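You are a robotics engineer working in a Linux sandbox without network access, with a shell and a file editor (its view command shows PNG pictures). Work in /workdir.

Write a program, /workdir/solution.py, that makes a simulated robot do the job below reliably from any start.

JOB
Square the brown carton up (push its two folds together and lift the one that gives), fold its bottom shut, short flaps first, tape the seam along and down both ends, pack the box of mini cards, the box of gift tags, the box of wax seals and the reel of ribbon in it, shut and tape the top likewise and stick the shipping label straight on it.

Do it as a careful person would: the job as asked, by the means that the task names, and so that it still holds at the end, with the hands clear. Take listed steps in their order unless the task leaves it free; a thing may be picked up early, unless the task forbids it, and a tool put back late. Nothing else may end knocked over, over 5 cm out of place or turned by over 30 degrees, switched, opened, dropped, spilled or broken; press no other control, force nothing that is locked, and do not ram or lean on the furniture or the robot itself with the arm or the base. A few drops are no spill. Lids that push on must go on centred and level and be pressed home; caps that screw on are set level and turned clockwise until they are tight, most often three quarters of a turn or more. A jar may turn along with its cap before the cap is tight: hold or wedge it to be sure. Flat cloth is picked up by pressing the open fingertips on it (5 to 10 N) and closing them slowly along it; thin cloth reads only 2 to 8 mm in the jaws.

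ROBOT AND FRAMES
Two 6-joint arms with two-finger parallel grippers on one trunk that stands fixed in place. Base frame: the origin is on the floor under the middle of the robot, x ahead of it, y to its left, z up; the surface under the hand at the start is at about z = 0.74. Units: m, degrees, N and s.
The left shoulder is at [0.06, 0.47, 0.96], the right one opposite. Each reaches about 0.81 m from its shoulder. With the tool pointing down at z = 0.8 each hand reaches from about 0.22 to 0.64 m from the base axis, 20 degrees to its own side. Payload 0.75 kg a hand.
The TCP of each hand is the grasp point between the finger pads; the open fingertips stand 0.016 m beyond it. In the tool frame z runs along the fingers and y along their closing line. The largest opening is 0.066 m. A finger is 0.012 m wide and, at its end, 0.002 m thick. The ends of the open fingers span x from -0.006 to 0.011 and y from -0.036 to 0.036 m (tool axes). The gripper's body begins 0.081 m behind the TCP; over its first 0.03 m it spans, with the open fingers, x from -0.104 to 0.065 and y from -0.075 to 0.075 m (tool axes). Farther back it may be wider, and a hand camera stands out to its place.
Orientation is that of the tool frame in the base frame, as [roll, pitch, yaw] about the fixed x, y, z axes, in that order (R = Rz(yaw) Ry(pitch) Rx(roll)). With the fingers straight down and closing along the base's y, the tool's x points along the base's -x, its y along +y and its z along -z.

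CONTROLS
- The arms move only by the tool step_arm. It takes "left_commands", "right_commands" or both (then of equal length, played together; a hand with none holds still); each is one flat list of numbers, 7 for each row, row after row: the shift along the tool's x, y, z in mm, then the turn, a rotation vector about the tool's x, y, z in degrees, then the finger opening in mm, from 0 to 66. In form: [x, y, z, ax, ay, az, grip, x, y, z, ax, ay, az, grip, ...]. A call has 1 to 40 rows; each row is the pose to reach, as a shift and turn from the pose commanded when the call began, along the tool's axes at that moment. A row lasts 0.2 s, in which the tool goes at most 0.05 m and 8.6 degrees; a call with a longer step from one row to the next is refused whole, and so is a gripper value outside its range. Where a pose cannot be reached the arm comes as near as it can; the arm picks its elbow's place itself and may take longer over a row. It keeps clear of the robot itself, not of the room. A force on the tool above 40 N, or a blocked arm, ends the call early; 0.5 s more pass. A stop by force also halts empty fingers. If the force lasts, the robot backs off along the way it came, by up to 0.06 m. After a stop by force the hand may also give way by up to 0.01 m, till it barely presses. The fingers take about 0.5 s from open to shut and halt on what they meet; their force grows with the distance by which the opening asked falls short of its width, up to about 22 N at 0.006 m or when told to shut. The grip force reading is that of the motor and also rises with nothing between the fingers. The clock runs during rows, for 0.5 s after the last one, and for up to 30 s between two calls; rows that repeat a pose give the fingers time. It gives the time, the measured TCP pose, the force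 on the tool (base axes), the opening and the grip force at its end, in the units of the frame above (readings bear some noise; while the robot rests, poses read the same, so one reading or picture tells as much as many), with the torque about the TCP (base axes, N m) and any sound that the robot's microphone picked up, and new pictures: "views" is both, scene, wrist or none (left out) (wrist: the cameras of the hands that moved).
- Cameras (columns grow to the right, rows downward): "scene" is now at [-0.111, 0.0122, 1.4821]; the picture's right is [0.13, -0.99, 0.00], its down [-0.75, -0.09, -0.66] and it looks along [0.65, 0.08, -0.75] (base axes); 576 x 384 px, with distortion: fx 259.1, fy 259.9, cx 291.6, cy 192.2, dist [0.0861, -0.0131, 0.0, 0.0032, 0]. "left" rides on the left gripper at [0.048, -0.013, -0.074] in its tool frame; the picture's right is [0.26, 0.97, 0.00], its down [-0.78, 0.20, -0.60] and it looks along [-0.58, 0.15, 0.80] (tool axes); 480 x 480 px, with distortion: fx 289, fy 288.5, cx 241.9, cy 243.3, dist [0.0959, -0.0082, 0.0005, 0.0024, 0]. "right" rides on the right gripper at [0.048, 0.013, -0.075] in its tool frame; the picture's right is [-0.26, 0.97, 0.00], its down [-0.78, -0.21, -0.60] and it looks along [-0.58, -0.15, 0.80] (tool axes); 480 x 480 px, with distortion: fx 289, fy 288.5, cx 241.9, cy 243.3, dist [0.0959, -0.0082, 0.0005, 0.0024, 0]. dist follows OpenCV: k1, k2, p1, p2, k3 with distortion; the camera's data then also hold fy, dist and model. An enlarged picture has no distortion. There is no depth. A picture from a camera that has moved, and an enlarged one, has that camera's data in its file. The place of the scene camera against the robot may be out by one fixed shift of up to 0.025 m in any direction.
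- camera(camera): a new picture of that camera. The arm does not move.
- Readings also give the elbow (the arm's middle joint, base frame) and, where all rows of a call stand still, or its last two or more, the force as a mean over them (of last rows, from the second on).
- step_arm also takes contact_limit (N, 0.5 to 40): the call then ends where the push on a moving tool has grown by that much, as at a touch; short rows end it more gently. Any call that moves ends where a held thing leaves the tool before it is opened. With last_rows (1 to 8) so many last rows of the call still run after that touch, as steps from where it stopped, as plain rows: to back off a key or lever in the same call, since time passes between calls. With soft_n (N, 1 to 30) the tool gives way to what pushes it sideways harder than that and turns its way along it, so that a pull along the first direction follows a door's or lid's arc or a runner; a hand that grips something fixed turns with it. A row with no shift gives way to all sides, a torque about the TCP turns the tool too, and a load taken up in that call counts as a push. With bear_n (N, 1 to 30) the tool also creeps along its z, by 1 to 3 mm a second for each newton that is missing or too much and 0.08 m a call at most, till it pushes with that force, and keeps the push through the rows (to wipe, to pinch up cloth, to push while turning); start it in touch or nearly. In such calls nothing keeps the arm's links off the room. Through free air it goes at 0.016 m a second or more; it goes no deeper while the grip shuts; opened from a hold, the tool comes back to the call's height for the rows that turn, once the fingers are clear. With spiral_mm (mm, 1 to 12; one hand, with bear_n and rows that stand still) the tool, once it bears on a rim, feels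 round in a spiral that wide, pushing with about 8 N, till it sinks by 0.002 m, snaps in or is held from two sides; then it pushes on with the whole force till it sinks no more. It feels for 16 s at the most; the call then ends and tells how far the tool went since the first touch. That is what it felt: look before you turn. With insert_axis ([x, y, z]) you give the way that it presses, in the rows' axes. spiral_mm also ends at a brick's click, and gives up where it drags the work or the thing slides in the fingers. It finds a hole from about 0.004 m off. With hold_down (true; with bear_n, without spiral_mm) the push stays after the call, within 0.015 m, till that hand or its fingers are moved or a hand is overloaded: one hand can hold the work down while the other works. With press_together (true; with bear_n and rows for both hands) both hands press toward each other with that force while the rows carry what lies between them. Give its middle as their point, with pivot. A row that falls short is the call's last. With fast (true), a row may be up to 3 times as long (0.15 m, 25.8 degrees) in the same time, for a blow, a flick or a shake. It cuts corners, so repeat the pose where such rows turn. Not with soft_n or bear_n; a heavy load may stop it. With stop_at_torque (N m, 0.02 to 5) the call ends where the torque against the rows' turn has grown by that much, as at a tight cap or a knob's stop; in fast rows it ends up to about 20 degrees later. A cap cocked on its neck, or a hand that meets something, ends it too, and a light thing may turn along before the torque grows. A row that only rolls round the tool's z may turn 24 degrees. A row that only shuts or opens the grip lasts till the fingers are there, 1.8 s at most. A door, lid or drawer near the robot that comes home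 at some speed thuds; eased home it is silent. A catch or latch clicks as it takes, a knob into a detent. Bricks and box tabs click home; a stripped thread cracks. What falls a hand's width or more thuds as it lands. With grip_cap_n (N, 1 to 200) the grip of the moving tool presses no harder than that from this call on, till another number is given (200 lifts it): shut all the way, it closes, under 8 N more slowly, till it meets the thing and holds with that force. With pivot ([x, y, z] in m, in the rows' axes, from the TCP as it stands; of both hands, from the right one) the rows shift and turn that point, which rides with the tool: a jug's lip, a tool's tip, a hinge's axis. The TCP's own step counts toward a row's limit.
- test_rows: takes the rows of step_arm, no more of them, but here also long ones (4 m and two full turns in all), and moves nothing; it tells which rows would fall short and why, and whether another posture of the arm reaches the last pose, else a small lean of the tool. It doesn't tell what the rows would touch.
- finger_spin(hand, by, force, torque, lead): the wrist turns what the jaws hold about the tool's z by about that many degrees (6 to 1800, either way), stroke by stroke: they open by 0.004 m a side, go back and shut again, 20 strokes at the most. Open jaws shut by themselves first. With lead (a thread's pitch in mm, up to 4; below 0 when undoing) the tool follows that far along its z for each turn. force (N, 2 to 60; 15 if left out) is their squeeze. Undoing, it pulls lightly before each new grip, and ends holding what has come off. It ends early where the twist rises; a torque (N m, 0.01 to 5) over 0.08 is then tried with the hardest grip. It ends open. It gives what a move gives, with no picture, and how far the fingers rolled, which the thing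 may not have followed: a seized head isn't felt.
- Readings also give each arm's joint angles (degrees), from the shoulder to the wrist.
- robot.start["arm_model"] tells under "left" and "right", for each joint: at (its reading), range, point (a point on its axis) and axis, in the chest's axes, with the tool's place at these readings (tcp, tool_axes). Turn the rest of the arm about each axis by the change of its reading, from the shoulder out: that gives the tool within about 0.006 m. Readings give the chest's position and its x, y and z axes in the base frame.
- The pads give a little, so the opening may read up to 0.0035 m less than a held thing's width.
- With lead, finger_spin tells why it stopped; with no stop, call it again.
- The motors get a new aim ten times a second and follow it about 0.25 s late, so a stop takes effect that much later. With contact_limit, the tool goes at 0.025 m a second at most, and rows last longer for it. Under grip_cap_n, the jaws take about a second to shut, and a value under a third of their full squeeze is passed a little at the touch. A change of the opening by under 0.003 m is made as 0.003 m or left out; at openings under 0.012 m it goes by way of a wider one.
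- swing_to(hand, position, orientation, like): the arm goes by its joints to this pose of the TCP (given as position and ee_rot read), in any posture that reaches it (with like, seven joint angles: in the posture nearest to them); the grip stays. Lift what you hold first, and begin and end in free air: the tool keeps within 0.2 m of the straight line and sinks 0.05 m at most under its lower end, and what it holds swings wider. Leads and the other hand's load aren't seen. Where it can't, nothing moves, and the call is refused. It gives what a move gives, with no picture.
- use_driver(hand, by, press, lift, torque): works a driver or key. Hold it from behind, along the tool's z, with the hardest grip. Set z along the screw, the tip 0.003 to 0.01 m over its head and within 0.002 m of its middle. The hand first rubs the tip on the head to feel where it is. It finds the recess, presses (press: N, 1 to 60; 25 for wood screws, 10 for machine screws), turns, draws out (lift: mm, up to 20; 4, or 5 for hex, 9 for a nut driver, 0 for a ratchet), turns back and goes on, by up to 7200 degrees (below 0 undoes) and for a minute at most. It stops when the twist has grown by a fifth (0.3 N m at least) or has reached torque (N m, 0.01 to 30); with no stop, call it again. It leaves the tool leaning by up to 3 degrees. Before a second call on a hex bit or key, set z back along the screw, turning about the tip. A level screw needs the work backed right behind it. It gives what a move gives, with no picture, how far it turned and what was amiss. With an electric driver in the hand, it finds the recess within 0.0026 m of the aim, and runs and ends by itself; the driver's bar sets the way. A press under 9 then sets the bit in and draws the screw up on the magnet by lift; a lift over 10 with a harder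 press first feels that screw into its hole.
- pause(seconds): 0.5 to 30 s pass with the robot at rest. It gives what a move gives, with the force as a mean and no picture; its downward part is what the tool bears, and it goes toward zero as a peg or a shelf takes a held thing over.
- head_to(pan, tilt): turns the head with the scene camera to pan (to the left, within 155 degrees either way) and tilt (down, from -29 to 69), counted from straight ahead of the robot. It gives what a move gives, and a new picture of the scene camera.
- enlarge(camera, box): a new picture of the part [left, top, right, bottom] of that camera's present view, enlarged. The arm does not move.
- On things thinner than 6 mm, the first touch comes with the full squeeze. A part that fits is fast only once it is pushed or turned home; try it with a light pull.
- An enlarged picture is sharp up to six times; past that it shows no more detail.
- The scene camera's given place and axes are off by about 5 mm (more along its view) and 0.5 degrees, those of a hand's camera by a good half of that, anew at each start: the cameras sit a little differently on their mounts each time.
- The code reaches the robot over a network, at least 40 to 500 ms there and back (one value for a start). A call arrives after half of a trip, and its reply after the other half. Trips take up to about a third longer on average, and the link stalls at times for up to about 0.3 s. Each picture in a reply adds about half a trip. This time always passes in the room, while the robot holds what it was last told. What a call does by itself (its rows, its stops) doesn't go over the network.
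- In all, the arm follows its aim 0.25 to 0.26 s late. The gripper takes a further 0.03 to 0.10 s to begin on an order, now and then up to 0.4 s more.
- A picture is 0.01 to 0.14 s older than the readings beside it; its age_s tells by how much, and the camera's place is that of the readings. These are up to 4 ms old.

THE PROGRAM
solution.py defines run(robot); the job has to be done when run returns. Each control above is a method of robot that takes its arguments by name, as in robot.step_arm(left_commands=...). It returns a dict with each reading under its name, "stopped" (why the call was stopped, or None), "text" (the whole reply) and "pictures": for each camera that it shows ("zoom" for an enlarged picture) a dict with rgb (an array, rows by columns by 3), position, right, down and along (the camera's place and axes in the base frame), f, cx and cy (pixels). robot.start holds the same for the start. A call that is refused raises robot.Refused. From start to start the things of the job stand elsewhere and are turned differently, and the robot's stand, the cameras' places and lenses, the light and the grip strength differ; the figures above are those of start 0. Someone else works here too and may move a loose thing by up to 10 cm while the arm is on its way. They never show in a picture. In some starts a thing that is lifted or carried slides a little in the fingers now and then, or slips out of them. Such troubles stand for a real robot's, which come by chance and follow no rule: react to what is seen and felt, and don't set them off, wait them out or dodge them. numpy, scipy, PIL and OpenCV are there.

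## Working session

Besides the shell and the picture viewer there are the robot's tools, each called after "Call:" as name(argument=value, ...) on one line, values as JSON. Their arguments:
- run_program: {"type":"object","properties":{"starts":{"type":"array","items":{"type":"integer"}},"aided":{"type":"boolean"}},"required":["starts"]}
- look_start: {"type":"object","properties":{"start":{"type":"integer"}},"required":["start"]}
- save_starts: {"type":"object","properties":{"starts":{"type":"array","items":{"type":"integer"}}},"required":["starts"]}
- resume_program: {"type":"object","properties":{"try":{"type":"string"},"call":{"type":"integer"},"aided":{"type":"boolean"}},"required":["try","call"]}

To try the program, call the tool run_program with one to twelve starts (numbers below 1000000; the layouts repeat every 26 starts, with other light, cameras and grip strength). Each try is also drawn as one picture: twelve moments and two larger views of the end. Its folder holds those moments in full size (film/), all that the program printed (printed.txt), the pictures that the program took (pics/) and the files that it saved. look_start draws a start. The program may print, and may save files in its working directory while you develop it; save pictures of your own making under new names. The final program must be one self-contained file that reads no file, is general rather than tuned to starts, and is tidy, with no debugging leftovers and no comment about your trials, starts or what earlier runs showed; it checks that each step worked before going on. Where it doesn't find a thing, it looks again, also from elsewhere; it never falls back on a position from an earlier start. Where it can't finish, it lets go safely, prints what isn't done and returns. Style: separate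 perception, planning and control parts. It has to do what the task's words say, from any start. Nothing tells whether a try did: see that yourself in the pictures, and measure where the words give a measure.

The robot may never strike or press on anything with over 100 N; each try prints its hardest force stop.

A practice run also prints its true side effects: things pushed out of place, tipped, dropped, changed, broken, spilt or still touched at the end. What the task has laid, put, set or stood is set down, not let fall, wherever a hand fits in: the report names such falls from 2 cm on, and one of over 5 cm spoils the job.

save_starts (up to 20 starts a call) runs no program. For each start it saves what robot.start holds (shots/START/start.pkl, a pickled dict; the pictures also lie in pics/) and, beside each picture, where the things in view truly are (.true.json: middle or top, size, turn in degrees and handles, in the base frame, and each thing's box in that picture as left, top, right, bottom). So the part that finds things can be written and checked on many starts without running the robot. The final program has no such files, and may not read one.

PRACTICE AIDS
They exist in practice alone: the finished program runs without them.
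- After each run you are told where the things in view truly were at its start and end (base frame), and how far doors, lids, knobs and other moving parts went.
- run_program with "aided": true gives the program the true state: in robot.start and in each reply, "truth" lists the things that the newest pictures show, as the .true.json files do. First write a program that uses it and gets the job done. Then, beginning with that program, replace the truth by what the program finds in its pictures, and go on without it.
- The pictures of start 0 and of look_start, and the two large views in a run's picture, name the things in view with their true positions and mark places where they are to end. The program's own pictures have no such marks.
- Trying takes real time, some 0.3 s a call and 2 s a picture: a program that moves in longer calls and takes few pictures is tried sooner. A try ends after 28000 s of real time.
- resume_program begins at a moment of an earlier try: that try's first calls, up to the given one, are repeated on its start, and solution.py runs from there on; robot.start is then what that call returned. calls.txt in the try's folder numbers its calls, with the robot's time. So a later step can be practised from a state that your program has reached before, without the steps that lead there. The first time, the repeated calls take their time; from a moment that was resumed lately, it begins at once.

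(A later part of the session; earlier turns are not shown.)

```bash
cd /workdir; ls dev exp | head -80; wc -l dev/*.py; cat dev/job.py
```

```text
dev:
base.py
camera.py
clear.py
crop.py
dbg.py
dry.py
eyes.py
far.py
find.py
geo.py
gunrep.py
job.py
layouts.pkl
lg.sh
maps.py
mk.sh
mm.py
montage.py
motion.py
plan.py
shapes.py
tidy_test.py
tips.py
tools.py
walls.py
world.py

exp:
a1.py
a2.py
a20.py
a21.py
a22.py
a23.py
a24.py
a25.py
a3.py
a4.py
a5.py
a6.py
a7.py
a8.py
a9.py
b1.py
b2.py
c1.py
e1.py
e10.py
e11.py
e12.py
e13.py
e14.py
e15.py
e16.py
e17.py
e18.py
e19.py
e2.py
e20.py
e21.py
e22.py
e23.py
e24.py
e25.py
e26.py
e27.py
e28.py
e29.py
e3.py
e30.py
e4.py
e5.py
e6.py
e7.py
e8.py
e9.py
w.py
   196 dev/base.py
    75 dev/camera.py
    48 dev/clear.py
    10 dev/crop.py
   145 dev/dbg.py
    54 dev/dry.py
    26 dev/eyes.py
     8 dev/far.py
   234 dev/find.py
    72 dev/geo.py
    23 dev/gunrep.py
   599 dev/job.py
    19 dev/maps.py
    24 dev/mm.py
    15 dev/montage.py
   160 dev/motion.py
   399 dev/plan.py
   108 dev/shapes.py
    48 dev/tidy_test.py
    12 dev/tips.py
    45 dev/tools.py
    10 dev/walls.py
    95 dev/world.py
  2425 total
class Skill:
    """A part of the job."""

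    def __init__(self, world):
        self.world, self.rig = world, world.rig

    def persist(self, action, tries=3):
        """Does something; after a trouble, it clears the hands and begins again."""
        for _ in range(tries - 1):
            try:
                return action()
            except Trouble as trouble:  #R except Trouble:
                print(f'#{self.rig.n} TROUBLE', trouble, where())  #D
                self.rig.withdraw()
        return action()


class Calibrating(Skill):
    def calibrate(self):
        """Learns the errors of joints and cameras from pictures of the flat carton."""
        rig, world = self.rig, self.world
        rig.calibration = Calibration()
        place, view = world.see_flat()
        sights = [('scene', view, None, sight_flat(view, place))]
        for side in SIDES:
            for pose in calibration_poses(side, vec(*place[:2], TABLE)):
                with contextlib.suppress(Refusal):
                    rig.swing(side, pose)
                    rig.call('pause', seconds=0.5)
                    view = world.eyes.hand(side)
                    sights.append((side, view, rig.joints(side), sight_flat(view, place)))
            rig.park(side)
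        if norm((world.see_flat()[0] - place) * (1, 1, 0.003)) > 0.003:
            raise Trouble('the flat carton does not lie still')
        _, miss = rig.calibration.fit([sight for sight in sights if sight[3] is not None], place)
        print('calibration', miss, [s[3] is not None for s in sights], rig.calibration.zero, rig.calibration.mount)  #D
        if miss > 0.002:
            raise Trouble('the cameras and arms could not be calibrated')
        for side in SIDES:
            rig.swing(side, parked(side))

    def run(self):
        self.persist(self.calibrate)


class Handling(Skill):
    """Moves the goods."""

    def take(self, name, side, hold):
        """Tells whether the good was where it had been seen, and is in the hand now."""
        rig, top = self.rig, self.world.goods[name]
        pose = top @ grasp(*hold)
        rig.swing(side, raised(side, backed(pose, 0.07)), pose)
        rig.go({side: backed(pose, 0.07)}, grip=66)
        rig.settle(side)
        score, seen = find_good(self.world.eyes.hand(side), name, near=top.p)
        turn = wrap(yaw_of(seen) - yaw_of(top), 180)
        print(f'#{rig.n} hand', name, side, hold, round(float(score), 2), mm(seen.p - top.p), round(turn, 1))  #D
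        if score > 0.3 and norm(seen.p - top.p) < 0.015 and abs(turn) < 10:
            pose = level(*seen.p, yaw_of(top) + turn) @ grasp(*hold)
            rig.go({side: backed(pose, 0.028)}, speed=0.1)
            rig.settle(side)
            rig.go({side: pose}, speed=0.05)
            rig.jaws(side, 0)
            print('   width', rig.width(side))  #D
            if abs(rig.width(side) + 0.002 - GOODS[name][0][1]) > 0.005:
                rig.jaws(side, 66)
        rig.go({side: [backed(pose, 0.06), raised(side, backed(pose, 0.06))]}, speed=0.12)
        return rig.holds(side)

    def set_down(self, side, pose, height):
        """Lowers what the hand holds from a height to its place, and lets go."""
        rig, over = self.rig, raised(side, pose, height)
        rig.swing(side, raised(side, pose), over, pose)
        rig.go({side: over}, speed=0.1)
        rig.settle(side)
        if not rig.holds(side):
            raise Slipped('what the hand held has left it')
        rig.go({side: pose}, speed=0.06)
        rig.jaws(side, 1000 * rig.width(side) + 9)
        rig.go({side: [backed(pose, 0.03), over, raised(side, pose)]}, speed=0.1)

    def drag(self, ways):
        """Presses the shut fingertips on something and takes it along."""
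        rig = self.rig
        for s, way in ways.items():
            rig.swing(s, raised(s, way[0]), *way)
        rig.go({s: way[0].shifted(0.02 * Z) for s, way in ways.items()}, grip=0)
        rig.settle(*ways)
        rig.go({s: [pose.shifted(-0.009 * Z) for pose in way] for s, way in ways.items()}, speed=0.05)
        rig.go({s: [way[-1].shifted(0.03 * Z), raised(s, way[-1])] for s, way in ways.items()}, speed=0.12)

    def shift(self, name, carton, room):
        """Makes the next move that brings a good out of a room and within easy reach. Tells whether there was one."""
        world = self.world
        errand = Errand(name, world.goods[name], world.obstacles(name) + carton, room, world.bare).plan()
        if errand:
            kind, (side, *move) = errand
            print(f'#{self.rig.n}', kind, name, side, f3((move[1] if kind == 'carry' else move[0][-1]).p))  #D
            if kind == 'drag':
                self.drag({side: move[0]})
            elif self.take(name, side, move[0]):
                self.set_down(side, move[1].shifted(0.001 * Z), 0.81)
            self.rig.park()
        return bool(errand)


class Squaring(Handling):
    def __init__(self, world):
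        super().__init__(world)
        self.lifts, self.radius = itertools.cycle((0, -0.0015, 0.0015, -0.0025, 0, 0.0025)), FACE

    def make_room(self):
        """Moves goods out of the way, and slides the flat carton to where both hands can work on it."""
        world, stuck = self.world, set()
        world.tools = tool_blocks(world.see_gun(), world.see_label())
        for _ in range(16):
            place = world.see_flat()[0]
            world.see_goods()
            way, in_way = plan_squaring(place, world.goods, world.tools)
            print(f'#{self.rig.n} flat', f3(place), '->', f3(way[-1]), in_way)  #D
            awkward = [name for name, top in world.goods.items() if name not in stuck and not packing_grasp(name, top, [DECK] + world.tools)]
            for name in sorted(in_way, key=lambda name: -world.goods[name].p[1]) + awkward:
                if self.shift(name, [flat_block(place)], working_room(way)):
                    break
                stuck.add(name)
            else:
                if len(way) == 1:
                    world.front, world.corner = front_of(place), 2.0
                    return
                self.drag(plan_slide(way))
        raise Trouble('no room could be made for the carton')

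    def reach_folds(self, right, pitch):
        """Sets the left fingertips against the near fold, and the right ones at a pose."""
        rig, front, corner = self.rig, self.world.front, self.world.corner
        rig.swing('left', stop_pose(front, 0.02, 0.12, pitch), *(stop_pose(front, 0, 0, steep) for steep in (pitch, 48, 38)))
        rig.swing('right', right.shifted(0.1 * Z), *(lift_pose(front, angle) for angle in range(0, 151, 15)))
        self.world.see_lying(corner)
        if norm(self.world.front.p - front.p) > 0.008:
            raise Trouble('the carton does not lie still')
        rig.go({'left': stop_pose(front, 0.004, 0.016, pitch), 'right': right.shifted(0.012 * Z)}, grip=50)
        rig.settle(*SIDES)
        rig.go({'left': stop_pose(front, 0.004, -0.004, pitch), 'right': right}, speed=0.04)
        self.world.front = front

    def span(self):
        return norm(self.rig.tip('right') - self.rig.tip('left'))

    def lift_fold(self):
        """Pushes the two folds of the flat carton together, and lifts the one that gives."""
        rig, front, lift = self.rig, self.world.front, next(self.lifts)
        self.reach_folds(fold_pose(front, 0, -0.012, lift), 73)
        rig.go({'right': fold_pose(front, 0, -0.003, lift)}, speed=0.04)
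        rig.settle('right', within=0.0012)
        rig.show('near', ['right'])  #D
        rig.go({'right': [fold_pose(front, 0, 0.007, lift), fold_pose(front, 0, 0.016, lift + 0.003)]}, speed=0.03)
        rig.show('pushed', ['right'])  #D
        rig.go({'right': fold_pose(front, 7, 0.017)}, speed=0.04)
        flat = self.span()
        for push in (0.022, 0.027, 0.032, 0.036, 0.04):
            rig.go({'right': fold_pose(front, 7, push)}, speed=0.04)
            print('   ', push, mm(self.span() - flat), rig.force('right'))  #D
            if self.span() < flat - 0.0025 or norm(rig.force('right')) > 32:
                break
        rig.go({'right': fold_pose(front, 15, 0.04 if self.span() < flat - 0.0025 else push)}, speed=0.05)
        self.world.see_lying(3, 24, 36, 48)
        if self.world.corner < 20:
            raise Trouble('the fold does not rise')

    def meet_fold(self):
        """Sets the fingertips on the raised fold of a carton that has sprung part of the way back."""
        front, angle = self.world.front, self.world.corner - 0.5 + 400 * next(self.lifts)
        self.reach_folds(lift_pose(front, angle, SHORT + 0.02), 73)
        self.rig.settle('right', within=0.0012)
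        self.rig.go({'right': lift_pose(front, angle, SHORT - 0.008)}, speed=0.03)

    def sweep(self, angles):
        """Takes the fold round through these angles, bearing on it no harder than is needed to keep the carton down."""
        for angle in angles:
            self.rig.go({'right': lift_pose(self.world.front, angle, self.radius)}, speed=0.08)
            print('    sweep', round(angle), mm(self.radius), mm(radius_of(self.world.front, self.rig.pose('right'))), self.rig.force('right'))  #D
            self.radius = max(self.radius + 0.0005 * (norm(self.rig.force('right')) - 23), FACE)

    def raise_walls(self):
        rig, world = self.rig, self.world
        self.radius = max(radius_of(world.front, rig.pose('right')) - 0.012, FACE)
        self.sweep(np.arange(64, world.corner + 3, -8)[::-1])
        world.see_lying(52, 64)
        if world.corner < 56:
            raise Trouble('the walls do not rise')
        rig.go({'left': stop_pose(world.front, -0.002, 0, 38)})

    def bend_creases(self):
        """Swings the walls past square, and holds them there for so long that they stay square."""
        rig, world, angle = self.rig, self.world, WIDEST
        self.sweep(range(72, 123, 10))
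        rig.go({'left': [stop_pose(world.front, 0.05, 0.03, 38), stop_pose(world.front, 0.11, 0.15, 38)]})
        world.see_lying(112, 124)
        for _ in range(3):
            self.sweep([angle])
            world.see_lying(124, 136)
            if world.corner > WIDEST - 1:
                break
            angle += min(1 + WIDEST - world.corner, 6)
        rig.call('pause', seconds=5)
        back = [lift_pose(world.front, a, self.radius + 0.008) for a in np.linspace(angle - 5, 70, 7)]
        rig.go({'right': back + [lift_pose(world.front, 45, 0.22)]}, speed=0.12)
        world.see_lying(78, 90)

    def square(self):
        world = self.world
        try:
            if world.front is not None:
                world.see_lying()
        except Trouble:
            world.front = None
        if world.front is None or world.corner < 7:
            self.make_room()
            self.lift_fold()
            self.raise_walls()
        elif world.corner < 62:
            self.meet_fold()
            self.raise_walls()
        elif world.corner < 88:
            self.reach_folds(lift_pose(world.front, world.corner - 14), 38)
            self.radius = FACE
        if world.corner < 88:
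            self.bend_creases()
        if world.corner < 88:
            raise Trouble('the carton does not stay square')

    def stand_up(self):
        """Takes the carton by a flap and stands it upside down on the site."""
        rig, world = self.rig, self.world
        rig.go({'right': rig.goal('right').shifted(0.08 * Z)})
        rig.park('right')
        world.see_lying(90)
        start = lying_carton(*world.front.p[:2], yaw_of(world.front), world.corner).pose
        start = start.shifted(SHORT / 2 * cos(world.corner) * start.R[:, 0])
        poses = standing_up(start, SITE)
        way = [flap_pinch(pose, 0, 14 - 1.4 * i) for i, pose in enumerate(poses)]
        before = [flap_pinch(start, 0.06, 22).shifted(0.08 * Z), flap_pinch(start, 0.05, 20)]
        rig.swing('left', *before, *way)
        rig.go({'left': before[1]}, grip=45)
        rig.settle('left')
        rig.go({'left': way[0]}, speed=0.08)
        rig.jaws('left', 0)
        rig.show('pinch', ['left'])  #D
        if not rig.holds('left'):
            raise Trouble('the flap is not between the fingers')
        rig.go({'left': way[1:]}, speed=0.1)
        rig.settle('left')
        rig.go({'left': way[-1].shifted(-0.041 * Z)}, speed=0.04)
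        rig.jaws('left', 30)
        rig.go({'left': [flap_pinch(poses[-1], back, 0).shifted(-0.04 * Z) for back in (0.04, 0.11)]})
        rig.park('left')
        world.expect_standing(SITE, upright=False)
        world.see_standing(spread=4)

    def run(self):
        self.persist(self.square, 9)
        self.persist(self.stand_up)


class Folding(Skill):
    def push_short_flaps(self):
        """Pushes both short flaps in at once; they spring half of the way back."""
        rig, world = self.rig, self.world
        world.see_standing()
        rim, start = world.rim, min(world.flaps[1], world.flaps[3], 0)
        for s in SIDES:
            rig.swing(s, short_flap_pose(rim, s, start, 0.14, 0.06), *(short_flap_pose(rim, s, a) for a in (start, 45, 90)))
        rig.go({s: short_flap_pose(rim, s, start, gap=0.025) for s in SIDES}, grip=0)
        rig.settle(*SIDES)
        rig.go({s: [short_flap_pose(rim, s, a) for a in np.linspace(start, 88, 7)] for s in SIDES}, speed=0.05)
        rig.go({s: [short_flap_pose(rim, s, a) for a in (70, 40)] + [short_flap_pose(rim, s, 0, 0.13, 0.05)] for s in SIDES}, speed=0.1)
        rig.park()
        world.see_standing((world.flaps[0], 48, world.flaps[2], 48), world.flaps)
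        if min(world.flaps[1], world.flaps[3]) < 25:
            raise Trouble('the short flaps do not fold')

    def crease(self, side):
        """Folds a short flap against its wall between the jaws, so that it stays down."""
        rig, world, flap = self.rig, self.world, SHORT_FLAP[side]
        rig.swing(side, pliers_pose(world.rim, side, 0.1))
        rig.go({side: pliers_pose(world.rim, side, 0.06)}, grip=46)
< truncated lines 391-398 >
... angle, world.flaps) for angle in (92, 60)))
        if world.flaps[flap] < 82:
            raise Trouble('a short flap does not stay down')

    def fold_long_flaps(self):
        """Pushes both long flaps down, and leaves the left hand holding them across the seam."""
        rig, world = self.rig, self.world
        rim, start = world.rim, min(world.flaps[0], world.flaps[2], 0)
        out = 0.06 * sin(start) - 0.02
        for s in SIDES:
            rig.swing(s, long_flap_pose(rim, s, out - 0.03, 0.14), *(long_flap_pose(rim, s, *step) for step in LONG_FOLD[s]))
        rig.go({s: long_flap_pose(rim, s, out, 0.052 * cos(start)) for s in SIDES}, grip=0)
        rig.settle(*SIDES)
        rig.go({s: [long_flap_pose(rim, s, *step) for step in LONG_FOLD[s]] for s in SIDES}, speed=0.05)
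        world.flaps = vec(45, 92, 45, 92)
        world.see_standing((85, 92, 85, 92), spread=8)
        if norm(world.rim.p - rim.p) > 0.005:
            rim = world.rim
            rig.go({s: [long_flap_pose(rim, s, *step) for step in LONG_FOLD[s][2:]] for s in SIDES}, speed=0.05)
        rig.go({'left': [long_flap_pose(rim, 'left', 0.045, 0.03), long_flap_pose(rim, 'left', 0.03, 0.065)]}, speed=0.1)
        rig.go({'left': hold_pose(rim, 0.045, 0.018, 0.052)}, grip=66)
        rig.settle('left')
        rig.go({'left': [hold_pose(rim, 0.045, *step) for step in ((0.012, 0.036), (0.002, 0.018), (-0.002, -0.028))]}, speed=0.05)
        rig.go({'right': [long_flap_pose(rim, 'right', 0.04, 0.025), long_flap_pose(rim, 'right', -0.06, 0.1)]}, speed=0.1)
        rig.park('right')
        world.see_standing(SHUT, spread=3)
        if min(world.flaps) < 82:
            raise Trouble('the long flaps do not shut')

    def run(self):
        self.persist(self.push_short_flaps)
        for side in SIDES:
            self.persist(lambda: self.crease(side))


class Taping(Folding):
    def __init__(self, world):
        super().__init__(world)
        self.home, self.grip = None, None

    def pick_gun(self):
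        rig, world = self.rig, self.world
        for _ in range(3):
            gun = world.see_gun()
            way = [gun_lifted(gun, rise, 80 - 0.35 * rise) for rise in range(0, 71, 10)]
            rig.swing('right', way[0].shifted(0.15 * Z), *way)
            rig.go({'right': way[0].shifted(0.05 * Z)}, grip=44)
            rig.settle('right')
            if norm(find_gun(world.eyes.close_up(gun.p, 0.2), gun.p)[1] @ ROLL - gun @ ROLL) < 0.005:
                rig.go({'right': way[0]}, speed=0.05)
                rig.jaws('right', 0)
                if abs(rig.width('right') - 0.022) < 0.004:
                    if self.home is None or norm(gun.p - self.home.p) > 0.03:
                        self.home = gun
                    return rig.go({'right': way[1:] + [way[-1].shifted(0.1 * Z)]}, speed=0.1)
                rig.jaws('right', 44)
            rig.go({'right': way[0].shifted(0.15 * Z)})
            rig.park('right')
        raise Trouble('the tape gun could not be taken')

    def swing_gun(self):
        """Tilts the hand until the gun has swung to the angle that suits taping."""
        pitch = 27
        for _ in range(4):
            self.rig.go({'right': gun_shown(pitch)}, spin=25)
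            angle = self.world.see_grip()[1]
            if not 15 < angle < 39:
                break
            pitch -= 43 - angle
        self.rig.go({'right': gun_shown(90 - angle)}, spin=25)
        self.grip, angle = self.world.see_grip()
        if not 33 < angle < 58:
            raise Trouble('the tape gun does not sit well in the hand')

    def put_gun(self):
        """Stands the gun on its nose where that lay, and lets it swing down between the fingers."""
        rig = self.rig
        if rig.goal('right').p[2] < 1.1:
            rig.go({'right': rig.goal('right').shifted((1.1 - rig.goal('right').p[2]) * Z)}, speed=0.08)
        rig.go({'right': [gun_shown(pitch) for pitch in (60, 100, 62)]}, spin=30)
        grip, angle = self.world.see_grip()
        top = np.clip(angle + 50, 25, 75)
        way = [gun_lifted(self.home, top * t, 78 + (top - angle - 78) * t, grip @ PINCH) for t in np.linspace(1, 0, 15)]
        rig.go({'right': [way[0].shifted(0.1 * Z), way[0].shifted(0.02 * Z)]}, spin=25)
        rig.settle('right')
        rig.go({'right': [pose.shifted(-0.002 * Z) for pose in way]}, speed=0.08, spin=25)
        rig.jaws('right', 44)
        rig.go({'right': way[-1].shifted(0.12 * Z)}, speed=0.12)
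        rig.park('right')

    def roller_to(self, *places, **options):
        self.rig.go({'right': [gun_pose(self.world.rim, *place) @ self.grip for place in places]}, **options)

    def roller(self):
        """Where the roller's axle is read to be, from the middle of the carton's upper face."""
        return self.world.rim.inv() @ (self.rig.pose('right') @ self.grip.inv() @ ROLLER) - CARD * Z

    def stick_near_end(self):
        """Presses the tape to the near wall, harder each time, until it is heard to come off the roll."""
        rig, square = self.rig, (0, 0, 88.5 - self.world.corner, 0)
        self.roller_to((0, 0.05, 3, -0.11), (-0.15, 0.05, 3, -0.06), (-0.145, 0.02, *square), (-0.135, -0.056, *square))
        rig.settle('right')
        for bend in (8, 12, 16, 20):
            self.roller_to((-0.112, -0.056, *square), (-0.104, -0.056, *square, bend), speed=0.04, spin=12)
            tape_note(self, 'in %d' % bend)  #D
            rig.heard = ''
            self.roller_to((-0.104, -0.03, *square, bend), speed=0.02)
            if 'rip' in rig.heard:
                return self.roller_to((-0.104, -0.012, *square, bend), speed=0.02)
            self.roller_to((-0.12, -0.03, *square), speed=0.04, spin=12)
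        raise Trouble('the tape does not stick')

    def tape_along(self):
        """Rolls the tape up over the near edge and along the seam, while the left hand makes way."""
        rig, rim = self.rig, self.world.rim
        for up in (0.008, 0.014, 0.02, 0.026):
            self.roller_to((-0.088, up), speed=0.02, spin=10)
            if self.roller()[2] > 0.015:
                break
        self.roller_to((-0.088, -0.01, 3, -0.007, 0, -0.5), (-0.05, -0.01, 3, -0.007, 0, -0.5), speed=0.025)
        tape_note(self, 'top')  #D
        rig.go({'left': [hold_pose(rim, 0.045, 0, 0.02), hold_pose(rim, 0.03, 0.06, 0.03, -70), hold_pose(rim, 0, 0.055, 0.02, -75)]}, speed=0.08)
        rig.go({'left': hold_pose(rim, 0, 0.055, -0.03, -75)}, speed=0.05)
        self.roller_to((0.1, -0.01, 3, -0.007, 0, -0.5), speed=0.03)

    def tape_far_end(self):
        """Rolls the tape down the far wall, and tilts the gun until its blade cuts."""
        turn = 92.5 - self.world.corner
        self.roller_to((0.104, -0.008), (0.104, 0.016), speed=0.03)
        self.roller_to((0.11, 0.018, 20), (0.118, 0.018, 45), (0.128, 0.014, 70, 0, turn), (0.126, -0.018, 70, 0, turn), speed=0.04, spin=20)
        self.roller_to((0.094, -0.018, 70, 0, turn), speed=0.025)
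        self.roller_to((0.094, -0.036, 70, 0, turn), speed=0.02)
        tape_note(self, 'down')  #D
        self.roller_to((0.1, -0.042, 45, 0, turn), (0.1, -0.048, 28, 0, turn), speed=0.03, spin=18)
        self.roller_to((0.145, -0.048, 25, 0, turn), (0.16, 0.08, 3), speed=0.06, spin=20)

    def seal(self):
        rig, world = self.rig, self.world
        world.see_standing(world.flaps, (45, 92, 45, 92), SHUT)
        self.fold_long_flaps()
        self.pick_gun()
        try:
            self.swing_gun()
            self.stick_near_end()
            self.tape_along()
            self.tape_far_end()
        finally:
            if rig.holds('right'):
                self.put_gun()
        rig.go({'left': [rig.goal('left').shifted(0.06 * Z), hold_pose(world.rim, 0, 0.07, 0.08, -75)]})
        rig.park('left')
        world.see_standing(SHUT, (45, 92, 45, 92), spread=3)
        if min(world.flaps) < 85:
            raise Trouble('the tape does not hold the flaps')
        if min(world.see_tape()) < 0.03:
            raise Trouble('the tape does not run down both ends')

    def run(self):
        self.persist(self.seal, 4)


class Turning(Skill):
    def turn_over(self):
        """Takes the carton between the hands by its short walls, turns it over and sets it down."""
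        rig, world = self.rig, self.world
        world.see_standing(SHUT, spread=3)
        poses = turning_over(vec(*world.rim.p[:2], yaw_of(world.rim)), PACKING_SITE)
        ways = {s: [turning_pose(pose, s, -0.012) for pose in poses] for s in SIDES}
        for s in SIDES:
            rig.swing(s, turning_pose(poses[0], s, 0.04).shifted(0.1 * Z), *ways[s])
            rig.go({s: turning_pose(poses[0], s, 0.015)}, grip=66 * (s == 'right'))
        rig.settle(*SIDES)
        rig.go({s: ways[s][0] for s in SIDES}, speed=0.03)
        rig.go({s: ways[s][1:-1] for s in SIDES}, speed=0.07, spin=25)
        rig.go({s: ways[s][-1] for s in SIDES}, speed=0.04)
        rig.go({s: turning_pose(poses[-1], s, 0.02) for s in SIDES}, speed=0.04)
        rig.go({s: turning_pose(poses[-1], s, 0.04).shifted(0.15 * Z) for s in SIDES})
        rig.park()
        world.expect_standing(PACKING_SITE, upright=True)
        world.see_standing(spread=4)

    def spread_flaps(self, long, angle):
        """Bends two of the top flaps outward, to make room for a hand."""
        rig, world = self.rig, self.world
        world.see_standing()
        ways = {s: [spread_pose(world.rim, s, long, a) for a in np.linspace(0, angle, 8)] for s in SIDES}
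        starts = {s: spread_pose(world.rim, s, long, 0, 0.022) for s in SIDES}
        for s in SIDES:
            rig.swing(s, raised(s, ways[s][3], 0.98), starts[s], *ways[s])
        rig.go({s: [starts[s].shifted(0.06 * Z), starts[s].shifted(0.035 * Z)] for s in SIDES}, grip=0)
        rig.settle(*SIDES)
        rig.go({s: [starts[s]] + ways[s] for s in SIDES}, speed=0.05)
        rig.go({s: [ways[s][5], ways[s][3], raised(s, ways[s][3], 0.98)] for s in SIDES}, speed=0.1)
        rig.park()
        world.see_standing((-55 * long, -35) * 2, world.flaps)
        if max(world.flaps[1 - long::2]) > -15:
            raise Trouble('the top flaps do not spread')

    def run(self):
        self.turn_over()
        self.persist(lambda: self.spread_flaps(False, 80))
        self.persist(lambda: self.spread_flaps(True, 118))


class Packing(Handling):
    def pack(self, name):
        world = self.world
        for _ in range(6):
            self.rig.park()
            world.see_standing()
            world.see_goods()
            choice = packing_grasp(name, world.goods[name], world.obstacles(name), world.rim)
            if choice is None:
                carton = open_carton_blocks(world.rim)
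                if not self.shift(name, carton, carton):
                    raise Trouble('the %s is out of reach' % name)
            elif self.take(name, *choice):
                self.set_down(choice[0], packing_pose(world.rim, name, choice[0], choice[1][1]), 0.9)
                del world.goods[name]
                return self.rig.park()
        raise Trouble('the %s could not be taken' % name)

    def run(self):
        for name in GOODS:
            self.persist(lambda: self.pack(name), 4)
        self.world.see_standing()  #D
        goods_note(self.world)  #D


class Labelling(Skill):
    def dab(self, *places):
        rim = self.world.rim
        self.rig.go({'left': [dab_pose(rim, along, up) for along in places for up in (0.012, -0.009, -0.009, 0.012)]}, speed=0.06)

    def fetch(self):
        """Draws the label off its feeder by its free end, and brings it over the carton."""
        rig, rim, label = self.rig, self.world.rim, self.world.see_label()
        way = [label_pinch(label, -0.15, 0.13).toward(label_pose(rim, 0.05, 0.12), t) for t in np.linspace(0, 1, 7)]
        rig.swing('right', label_pinch(label, -0.12, 0.12), label_pinch(label, -0.03, 0), *way, label_pose(rim, 0.03, 0))
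        rig.go({'right': label_pinch(label, -0.08, 0.012)}, grip=24)
        rig.settle('right')
        rig.go({'right': label_pinch(label, -0.03, -0.003)}, speed=0.05)
        rig.jaws('right', 0)
        rig.go({'right': [label_pinch(label, -0.07, 0.01), label_pinch(label, -0.13, 0.04)]}, speed=0.04)
        rig.go({'right': way + [label_pose(rim, 0.014, 0.07)]}, speed=0.12)
        rig.settle('right')

    def lay(self):
        """Lays the label on the carton, holds it there while the right hand lets go, and dabs it down."""
        rig, rim = self.rig, self.world.rim
        rig.swing('left', dab_pose(rim, -0.07, 0.1), dab_pose(rim, 0.04, 0))
        rig.go({'left': dab_pose(rim, -0.06, 0.03)}, grip=36)
        rig.settle('left')
        rig.go({'right': [label_pose(rim, *step) for step in ((0.014, 0.045), (0.022, 0.032), (0.027, 0.018))]}, speed=0.04)
        self.dab(-0.04)
        rig.go({'right': label_pose(rim, 0.03, 0.006)}, speed=0.05)
        rig.go({'left': [dab_pose(rim, -0.01, 0.018), dab_pose(rim, -0.01, -0.008)]}, speed=0.05)
        rig.jaws('right', 8)
        rig.go({'right': label_pose(rim, 0.07, 0.01)}, speed=0.03)
        rig.go({'right': label_pose(rim, 0.13, 0.08), 'left': dab_pose(rim, -0.01, 0.018)}, speed=0.1)
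        rig.park('right')
        self.dab(*np.linspace(-0.04, 0.04, 5))
        rig.jaws('left', 4)
        self.dab(*np.linspace(0.04, -0.04, 5))
        rig.go({'left': dab_pose(rim, -0.06, 0.1)})
        rig.park()

    def stick(self):
        """Returns by how many degrees the label is askew."""
        world = self.world
        world.see_standing(SHUT, spread=3)
        self.fetch()
        label_note(world, 'hover')  #D
        self.lay()
        world.see_standing(SHUT, spread=3)
        score, label = find_stuck_label(world.eyes.close_up(world.rim.p, 0.14), world.rim)
        print('stuck', score, mm(world.rim.inv() @ label.p), yaw_of(label) - yaw_of(world.rim))  #D
        label_note(world, 'end')  #D
        if score < 0.5:
            raise Trouble('the label is not on the carton')
        return abs(wrap(yaw_of(label) - yaw_of(world.rim), 180))

    def run(self):
        if self.persist(self.stick) > 8:
            raise Trouble('the label sticks askew')


def stages(world):
    folding, taping = Folding(world), Taping(world)
    return [('getting ready', Calibrating(world)), ('squaring the carton', Squaring(world)),
            ('folding the short bottom flaps', folding), ('shutting and taping the bottom', taping),
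            ('turning the carton upright', Turning(world)), ('packing', Packing(world)),
            ('folding the short top flaps', folding), ('shutting and taping the top', taping), ('labelling', Labelling(world))]


def run(robot):
    rig = Rig(robot)
    todo = stages(World(rig))
    try:
        while todo:
            todo[0][1].run()
            del todo[0]
    except Trouble as trouble:
        rig.withdraw()
        print('Stopped: %s. Not done: %s.' % (trouble, ', '.join(name for name, _ in todo)))
```

```bash
cd /workdir; sed -n 222,240p dev/job.py; cat dev/world.py dev/motion.py dev/eyes.py
```

```text
        elif world.corner < 62:
            self.meet_fold()
            self.raise_walls()
        elif world.corner < 88:
            self.reach_folds(lift_pose(world.front, world.corner - 14), 38)
            self.radius = FACE
        if world.corner < 88:
            self.bend_creases()
        if world.corner < 88:
            raise Trouble('the carton does not stay square')

    def stand_up(self):
        """Takes the carton by a flap and stands it upside down on the site."""
        rig, world = self.rig, self.world
        rig.go({'right': rig.goal('right').shifted(0.08 * Z)})
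        rig.park('right')
        world.see_lying(90)
        start = lying_carton(*world.front.p[:2], yaw_of(world.front), world.corner).pose
        start = start.shifted(SHORT / 2 * cos(world.corner) * start.R[:, 0])
class World:
    """What is known of the things on the table, and the looks that keep it up to date."""

    def __init__(self, rig):
        self.rig, self.eyes = rig, Eyes(rig)
        self.goods, self.tools, self.bare = dict.fromkeys(GOODS), [], None
        self.front, self.corner = None, 0.0
        self.rim, self.upright, self.flaps = None, False, np.zeros(4)

    def see_flat(self):
        """The flat carton's place, and the view that shows it."""
        self.rig.park()
        place = find_flat(self.eyes.scene())
        if place is None:
            raise Trouble('the flat carton is not to be seen')
        view = self.eyes.close_up(vec(*place[:2], TABLE), 0.2)
        return fit_flat(view, place)[0], view

    def see_lying(self, *corners):
        """Finds the front wall and the corner's angle of the lying carton, whose corner is near one of those given."""
        view = self.eyes.close_up(self.front.p + 0.06 * Z, 0.19)
        fits = [fit_faces([view], lambda x: lying_carton(*x).faces(), (*self.front.p[:2], yaw_of(self.front), corner), (0.015, 0.015, 5, 12))
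                for corner in corners or range(3, 110, 12)]
        x, share = max(fits, key=lambda fit: fit[1])
        note(self, 'lying', x, share)  #D
        if share < 0.55:
            raise Trouble('the carton does not lie as it should')
        self.front, self.corner = level(x[0], x[1], TABLE, x[2]), x[3]

    def expect_standing(self, place, upright):
        self.upright, self.flaps = upright, np.zeros(4)
        self.rim = rim_of(place, upright)

    def see_standing(self, *guesses, spread=10):
        """Finds the rim, the corner and the upper flaps of the standing carton, whose flaps are near one of the guesses."""
        view = self.eyes.close_up(self.rim.p - 0.02 * Z, 0.17)
        fits = [fit_faces([view], lambda x: standing_carton(self.upright, *x).faces(), (*self.rim.p[:2], yaw_of(self.rim), 90, *flaps),
                          (0.015, 0.015, 6, 5) + (spread,) * 4, (0.03, 0.02, 0.012, 0.007, 0.004)) for flaps in guesses or [self.flaps]]
        x, share = max(fits, key=lambda fit: fit[1])
        note(self, 'standing', x, share, [round(f[1], 2) for f in fits][1:])  #D
        if share < 0.4:
            raise Trouble('the carton does not stand as it should')
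        self.rim, self.corner, self.flaps = rim_of(x, self.upright), x[3], x[4:]

    def see_gun(self):
        _, gun = find_gun(self.eyes.scene())
        score, gun = find_gun(self.eyes.close_up(gun.p, 0.2), gun.p)
        print('gun', round(float(score), 2), f3(gun.p[:2]), round(yaw_of(gun), 1))  #D
        if score < 0.4:
            raise Trouble('the tape gun is not to be seen')
        return gun

    def see_grip(self):
        """The hand's pose on the gun that it holds, and its angle to the handle."""
        hand = self.rig.pose('right')
        score, grip = fit_held_gun(self.eyes.close_up(hand.p - 0.09 * Z, 0.17), hand)
        print(f'#{self.rig.n} grip', round(score, 2), grip)  #D
        return grip_on_gun(*grip), grip[0]

    def see_tape(self):
        """How far the tape runs down the near wall and the far wall."""
        near = tape_leg(self.eyes.close_up(self.rim @ vec(-LONG / 2, 0, -0.04), 0.09), self.rim, -1)
        self.rig.swing('right', far_wall_view(self.rim))
        self.rig.call('pause', seconds=0.5)
        far = tape_leg(self.eyes.hand('right'), self.rim, 1)
        self.rig.park()
        print(f'#{self.rig.n} legs', mm([near, far]))  #D
        return near, far

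    def see_label(self):
        _, label = find_label(self.eyes.scene())
        score, label = find_label(self.eyes.close_up(label.p, 0.12), label.p)
        print('label', round(float(score), 2), f3(label.p[:2]), round(yaw_of(label), 1))  #D
        if score < 0.45:
            raise Trouble('the label is not to be seen on its feeder')
        return label

    def see_goods(self):
        """Finds the goods that are not packed yet, and the bare table between them."""
        self.bare = bare_table(self.eyes.scene())
        found = dict.fromkeys(self.goods, (0, None))
        for y in (0.17, -0.2):
            missing = [name for name in found if found[name][0] < 0.7]
            view = self.eyes.close_up(vec(0.45, y, TABLE), 0.28) if missing else None
            found.update({name: max(found[name], find_good(view, name), key=lambda f: f[0]) for name in missing})
        print(f'#{self.rig.n} goods', [(round(float(score), 2), f3(top.p[:2]), round(yaw_of(top))) for score, top in found.values()])  #D
        for name, (score, top) in found.items():
            if score < 0.45:
                raise Trouble('the %s is not to be seen' % name)
            self.goods[name] = top

    def obstacles(self, name):
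        return [DECK] + self.tools + [good_block(other, top) for other, top in self.goods.items() if other != name]


class Arm:
    """Turns the pose that is wanted of one arm into the pose to command, allowing for its sag and friction."""

    def __init__(self, side, pose, sent, joints):
        self.side, self.goal, self.sent, self.joints = side, pose, sent, joints
        self.trim, self.drag = Pose(np.zeros(3)), np.zeros(2)

    def aim(self, goal, zero):
        q = solve(self.side, Pose(goal.p + self.trim.p, self.trim.R @ goal.R), self.joints)
        self.drag = np.clip(self.drag + (q - self.joints)[1:3] / 0.2, -1, 1)
        self.joints = q
        elbow, wrist, tool = chain(self.side, q)
        moment = 8.1 * elbow + 11.9 * wrist + 0.81 * tool.R[:, 2] - 20 * SHOULDER[self.side]
        load = moment @ heading(SIGN[self.side] * q[0])
        lead = vec(0.55 + 0.07 * abs(load), 0.45) * self.drag - vec(0.085 * load, 0.05)
        return chain(self.side, q - zero + vec(0, *lead, 0, 0, 0))[2]


class Rig:
    """The robot, commanded and read in true poses of the base frame."""

    def __init__(self, robot):
        self.robot, self.last, self.calibration = robot, robot.start, Calibration()
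        self.arm, self.heard = {}, ''
        self.grip = {s: 1000 * self.width(s) for s in SIDES}
        for s in SIDES:
            self.restart(s)

    def restart(self, side):
        self.arm[side] = Arm(side, self.pose(side), self.reading(side), self.joints(side) + self.calibration.zero[side])

    def reading(self, side):
        return Pose(self.last[side + '_position'], Rotation.from_euler('xyz', self.last[side + '_ee_rot'], degrees=True).as_matrix())

    def pose(self, side):
        return self.calibration.correction(side, self.joints(side)) @ self.reading(side)

    def tip(self, side):
        return self.pose(side) @ TIP

    def goal(self, side):
        return self.arm[side].goal

    def joints(self, side):
        return np.delete(np.array(self.last[side + '_joint angles'], float), 2)

    def force(self, side):
        return np.array(self.last[side + '_force'], float)

    def width(self, side):
        return self.last[side + '_grip_width']

    def holds(self, side):
        return self.grip[side] == 0 and self.width(side) > 0.001

    def call(self, name, **args):
        try:
            reply = getattr(self.robot, name)(**args)
        except self.robot.Refused as refusal:
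            raise Refusal('the robot refused a move (%s)' % refusal)
        if 'left_position' in reply:
            self.last = reply
        self.heard += ' '.join(line for line in reply['text'].split('\n') if 'heard' in line)
        return reply

    def swing(self, side, pose, *then):
        """A move by the joints, through free air, into a posture that also suits the poses to follow."""
        joints = np.clip(posture(side, (pose,) + then)[1], LIMITS[:, 0] + 8, LIMITS[:, 1] - 8)
        pose = chain(side, joints)[2]
        arm = Arm(side, pose, None, joints)
        arm.drag = np.sign(arm.joints - self.arm[side].joints)[1:3]
        arm.sent = arm.aim(pose, self.calibration.zero[side])
        reply = self.call('swing_to', hand=side, position=arm.sent.p.tolist(), like=np.insert(arm.joints, 2, 0.0).tolist(),
                          orientation=Rotation.from_matrix(arm.sent.R).as_euler('xyz', degrees=True).tolist())
        self.arm[side] = arm
        self.check(reply, [side])

    def check(self, reply, sides):
        if reply['stopped'] or 'out of reach' in reply['text']:
            for s in sides:
                trim = self.arm[s].trim
                self.restart(s)
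                self.arm[s].trim = trim
            why = reply['stopped'] or 'out of reach'
            raise (Slipped if 'left the tool' in why else Stopped)('an arm was stopped: ' + why.split(';')[0])

    def play(self, tracks, **options):
        """Sends rows: tracks maps a side to a list of (pose, opening), one for each row."""
        rows, sent = [], {s: self.arm[s].sent for s in tracks}
        for s in tracks:
            self.arm[s].joints[3] = self.joints(s)[3]
        for step in zip(*tracks.values()):
            aims = {s: self.arm[s].aim(pose, self.calibration.zero[s]) for s, (pose, _) in zip(tracks, step)}
            parts = 1 + int(max(max(norm(aims[s].p - sent[s].p) / 0.047, norm(rotvec(aims[s].R @ sent[s].R.T)) / 8.2) for s in aims))
            rows += [{s: (sent[s].toward(aims[s], k / parts), *row) for s, row in zip(tracks, step)} for k in range(1, parts + 1)]
            sent = aims
        for i in range(0, len(rows), 40):
            args = {}
            for s in tracks:
                back, numbers = self.arm[s].sent.inv(), []
                for pose, _, grip in (row[s] for row in rows[i:i + 40]):
                    numbers += [*(1000 * (back @ pose).p), *rotvec((back @ pose).R), np.clip(grip, 0, 66)]
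                args[s + '_commands'] = [round(float(v), 3) for v in numbers]
            reply = self.call('step_arm', **args, **options)
            for s, row in rows[i:i + 40][-1].items():
                self.arm[s].sent, self.arm[s].goal, self.grip[s] = row
            self.check(reply, tracks)

    def go(self, ways, speed=0.18, spin=38.0, grip=None, rest=0, **options):
        """Moves hands through way points, which are reached together: ways maps a side to a pose or a list of poses."""
        ways = {s: w if isinstance(w, list) else [w] for s, w in ways.items()}
        legs = max(len(w) for w in ways.values())
        ways = {s: [self.goal(s)] + w + [w[-1]] * (legs - len(w)) for s, w in ways.items()}
        stops = []
        for i in range(legs):
            rows = np.ceil(max(max(norm(w[i + 1].p - w[i].p) / speed, norm(rotvec(w[i].R.T @ w[i + 1].R)) / spin, 1e-3) / 0.2
                               for w in ways.values()))
            stops += [(i, k / rows) for k in np.arange(1, rows + 1)]
        stops += stops[-1:] * rest
        self.play({s: [(w[i].toward(w[i + 1], t), self.grip[s] if grip is None else grip) for i, t in stops]
                   for s, w in ways.items()}, **options)

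    def settle(self, *sides, within=0.002):
        """In free air: takes what the hands still lack of their goals into the trim, and makes it up."""
        for _ in range(3):
            off = [s for s in sides if norm(self.tip(s) - self.goal(s) @ TIP) > within]
            for s in off:
                arm, now = self.arm[s], self.pose(s)
                arm.trim = Pose(arm.trim.p + 0.85 * (arm.goal.p - now.p), arm.goal.R @ now.R.T @ arm.trim.R)
            if off:
                self.go({s: self.goal(s) for s in off})

    def jaws(self, side, opening, **options):
        goal = self.goal(side)
        for _ in range(3):
            with contextlib.suppress(Slipped):
                return self.go({side: goal}, grip=opening, rest=1, **options)

    def park(self, *sides):
        for s in sides or SIDES:
            if norm(self.goal(s).p - parked(s).p) > 0.01:
                self.swing(s, parked(s))

    def withdraw(self):
        """Sets down what the hands hold, and takes them up and out of the way."""
        for s in SIDES:
            if self.holds(s):
                with contextlib.suppress(Trouble):
                    self.go({s: self.goal(s).shifted((TABLE + 0.01 - self.tip(s)[2]) * Z)}, speed=0.025, contact_limit=14)
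                with contextlib.suppress(Trouble):
                    self.jaws(s, 1000 * self.width(s) + 12)
        for s in SIDES[::-1]:
            clear = backed(self.goal(s), 0.03)
            with contextlib.suppress(Trouble):
                if clear.p[2] < 1.0:
                    self.go({s: [clear, raised(s, clear, 1.04)]}, speed=0.1)
            with contextlib.suppress(Trouble):
                self.park(s)


class Eyes:
    """Takes pictures and puts the calibration on them."""

    def __init__(self, rig):
        self.rig, self.white, self.frame = rig, None, None

    def placed(self, name, view):
        view.pose = self.rig.calibration.camera(name, view.pose, self.rig.joints(name) if name in SIDES else None)
        return view

    def scene(self):
        view = View(self.rig.call('head_to', pan=0, tilt=48)['pictures']['scene'])
        self.white, self.frame = view.white, view
        return self.placed('scene', view)

    def close_up(self, point, radius):
        """An enlarged view from the scene camera of what lies within radius of a point."""
        (u, v), half = self.frame.project(point), max(radius * self.frame.scale(point), 32)
        height, width = self.frame.light.shape
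        box = [int(max(u - 1.5 * half, 0)), int(max(v - half, 0)), int(min(u + 1.5 * half, width)), int(min(v + half, height))]
        return self.placed('scene', View(self.rig.call('enlarge', camera='scene', box=box)['pictures']['zoom'], self.white))

    def hand(self, side):
        return self.placed(side, View(self.rig.call('camera', camera=side)['pictures'][side]))
```

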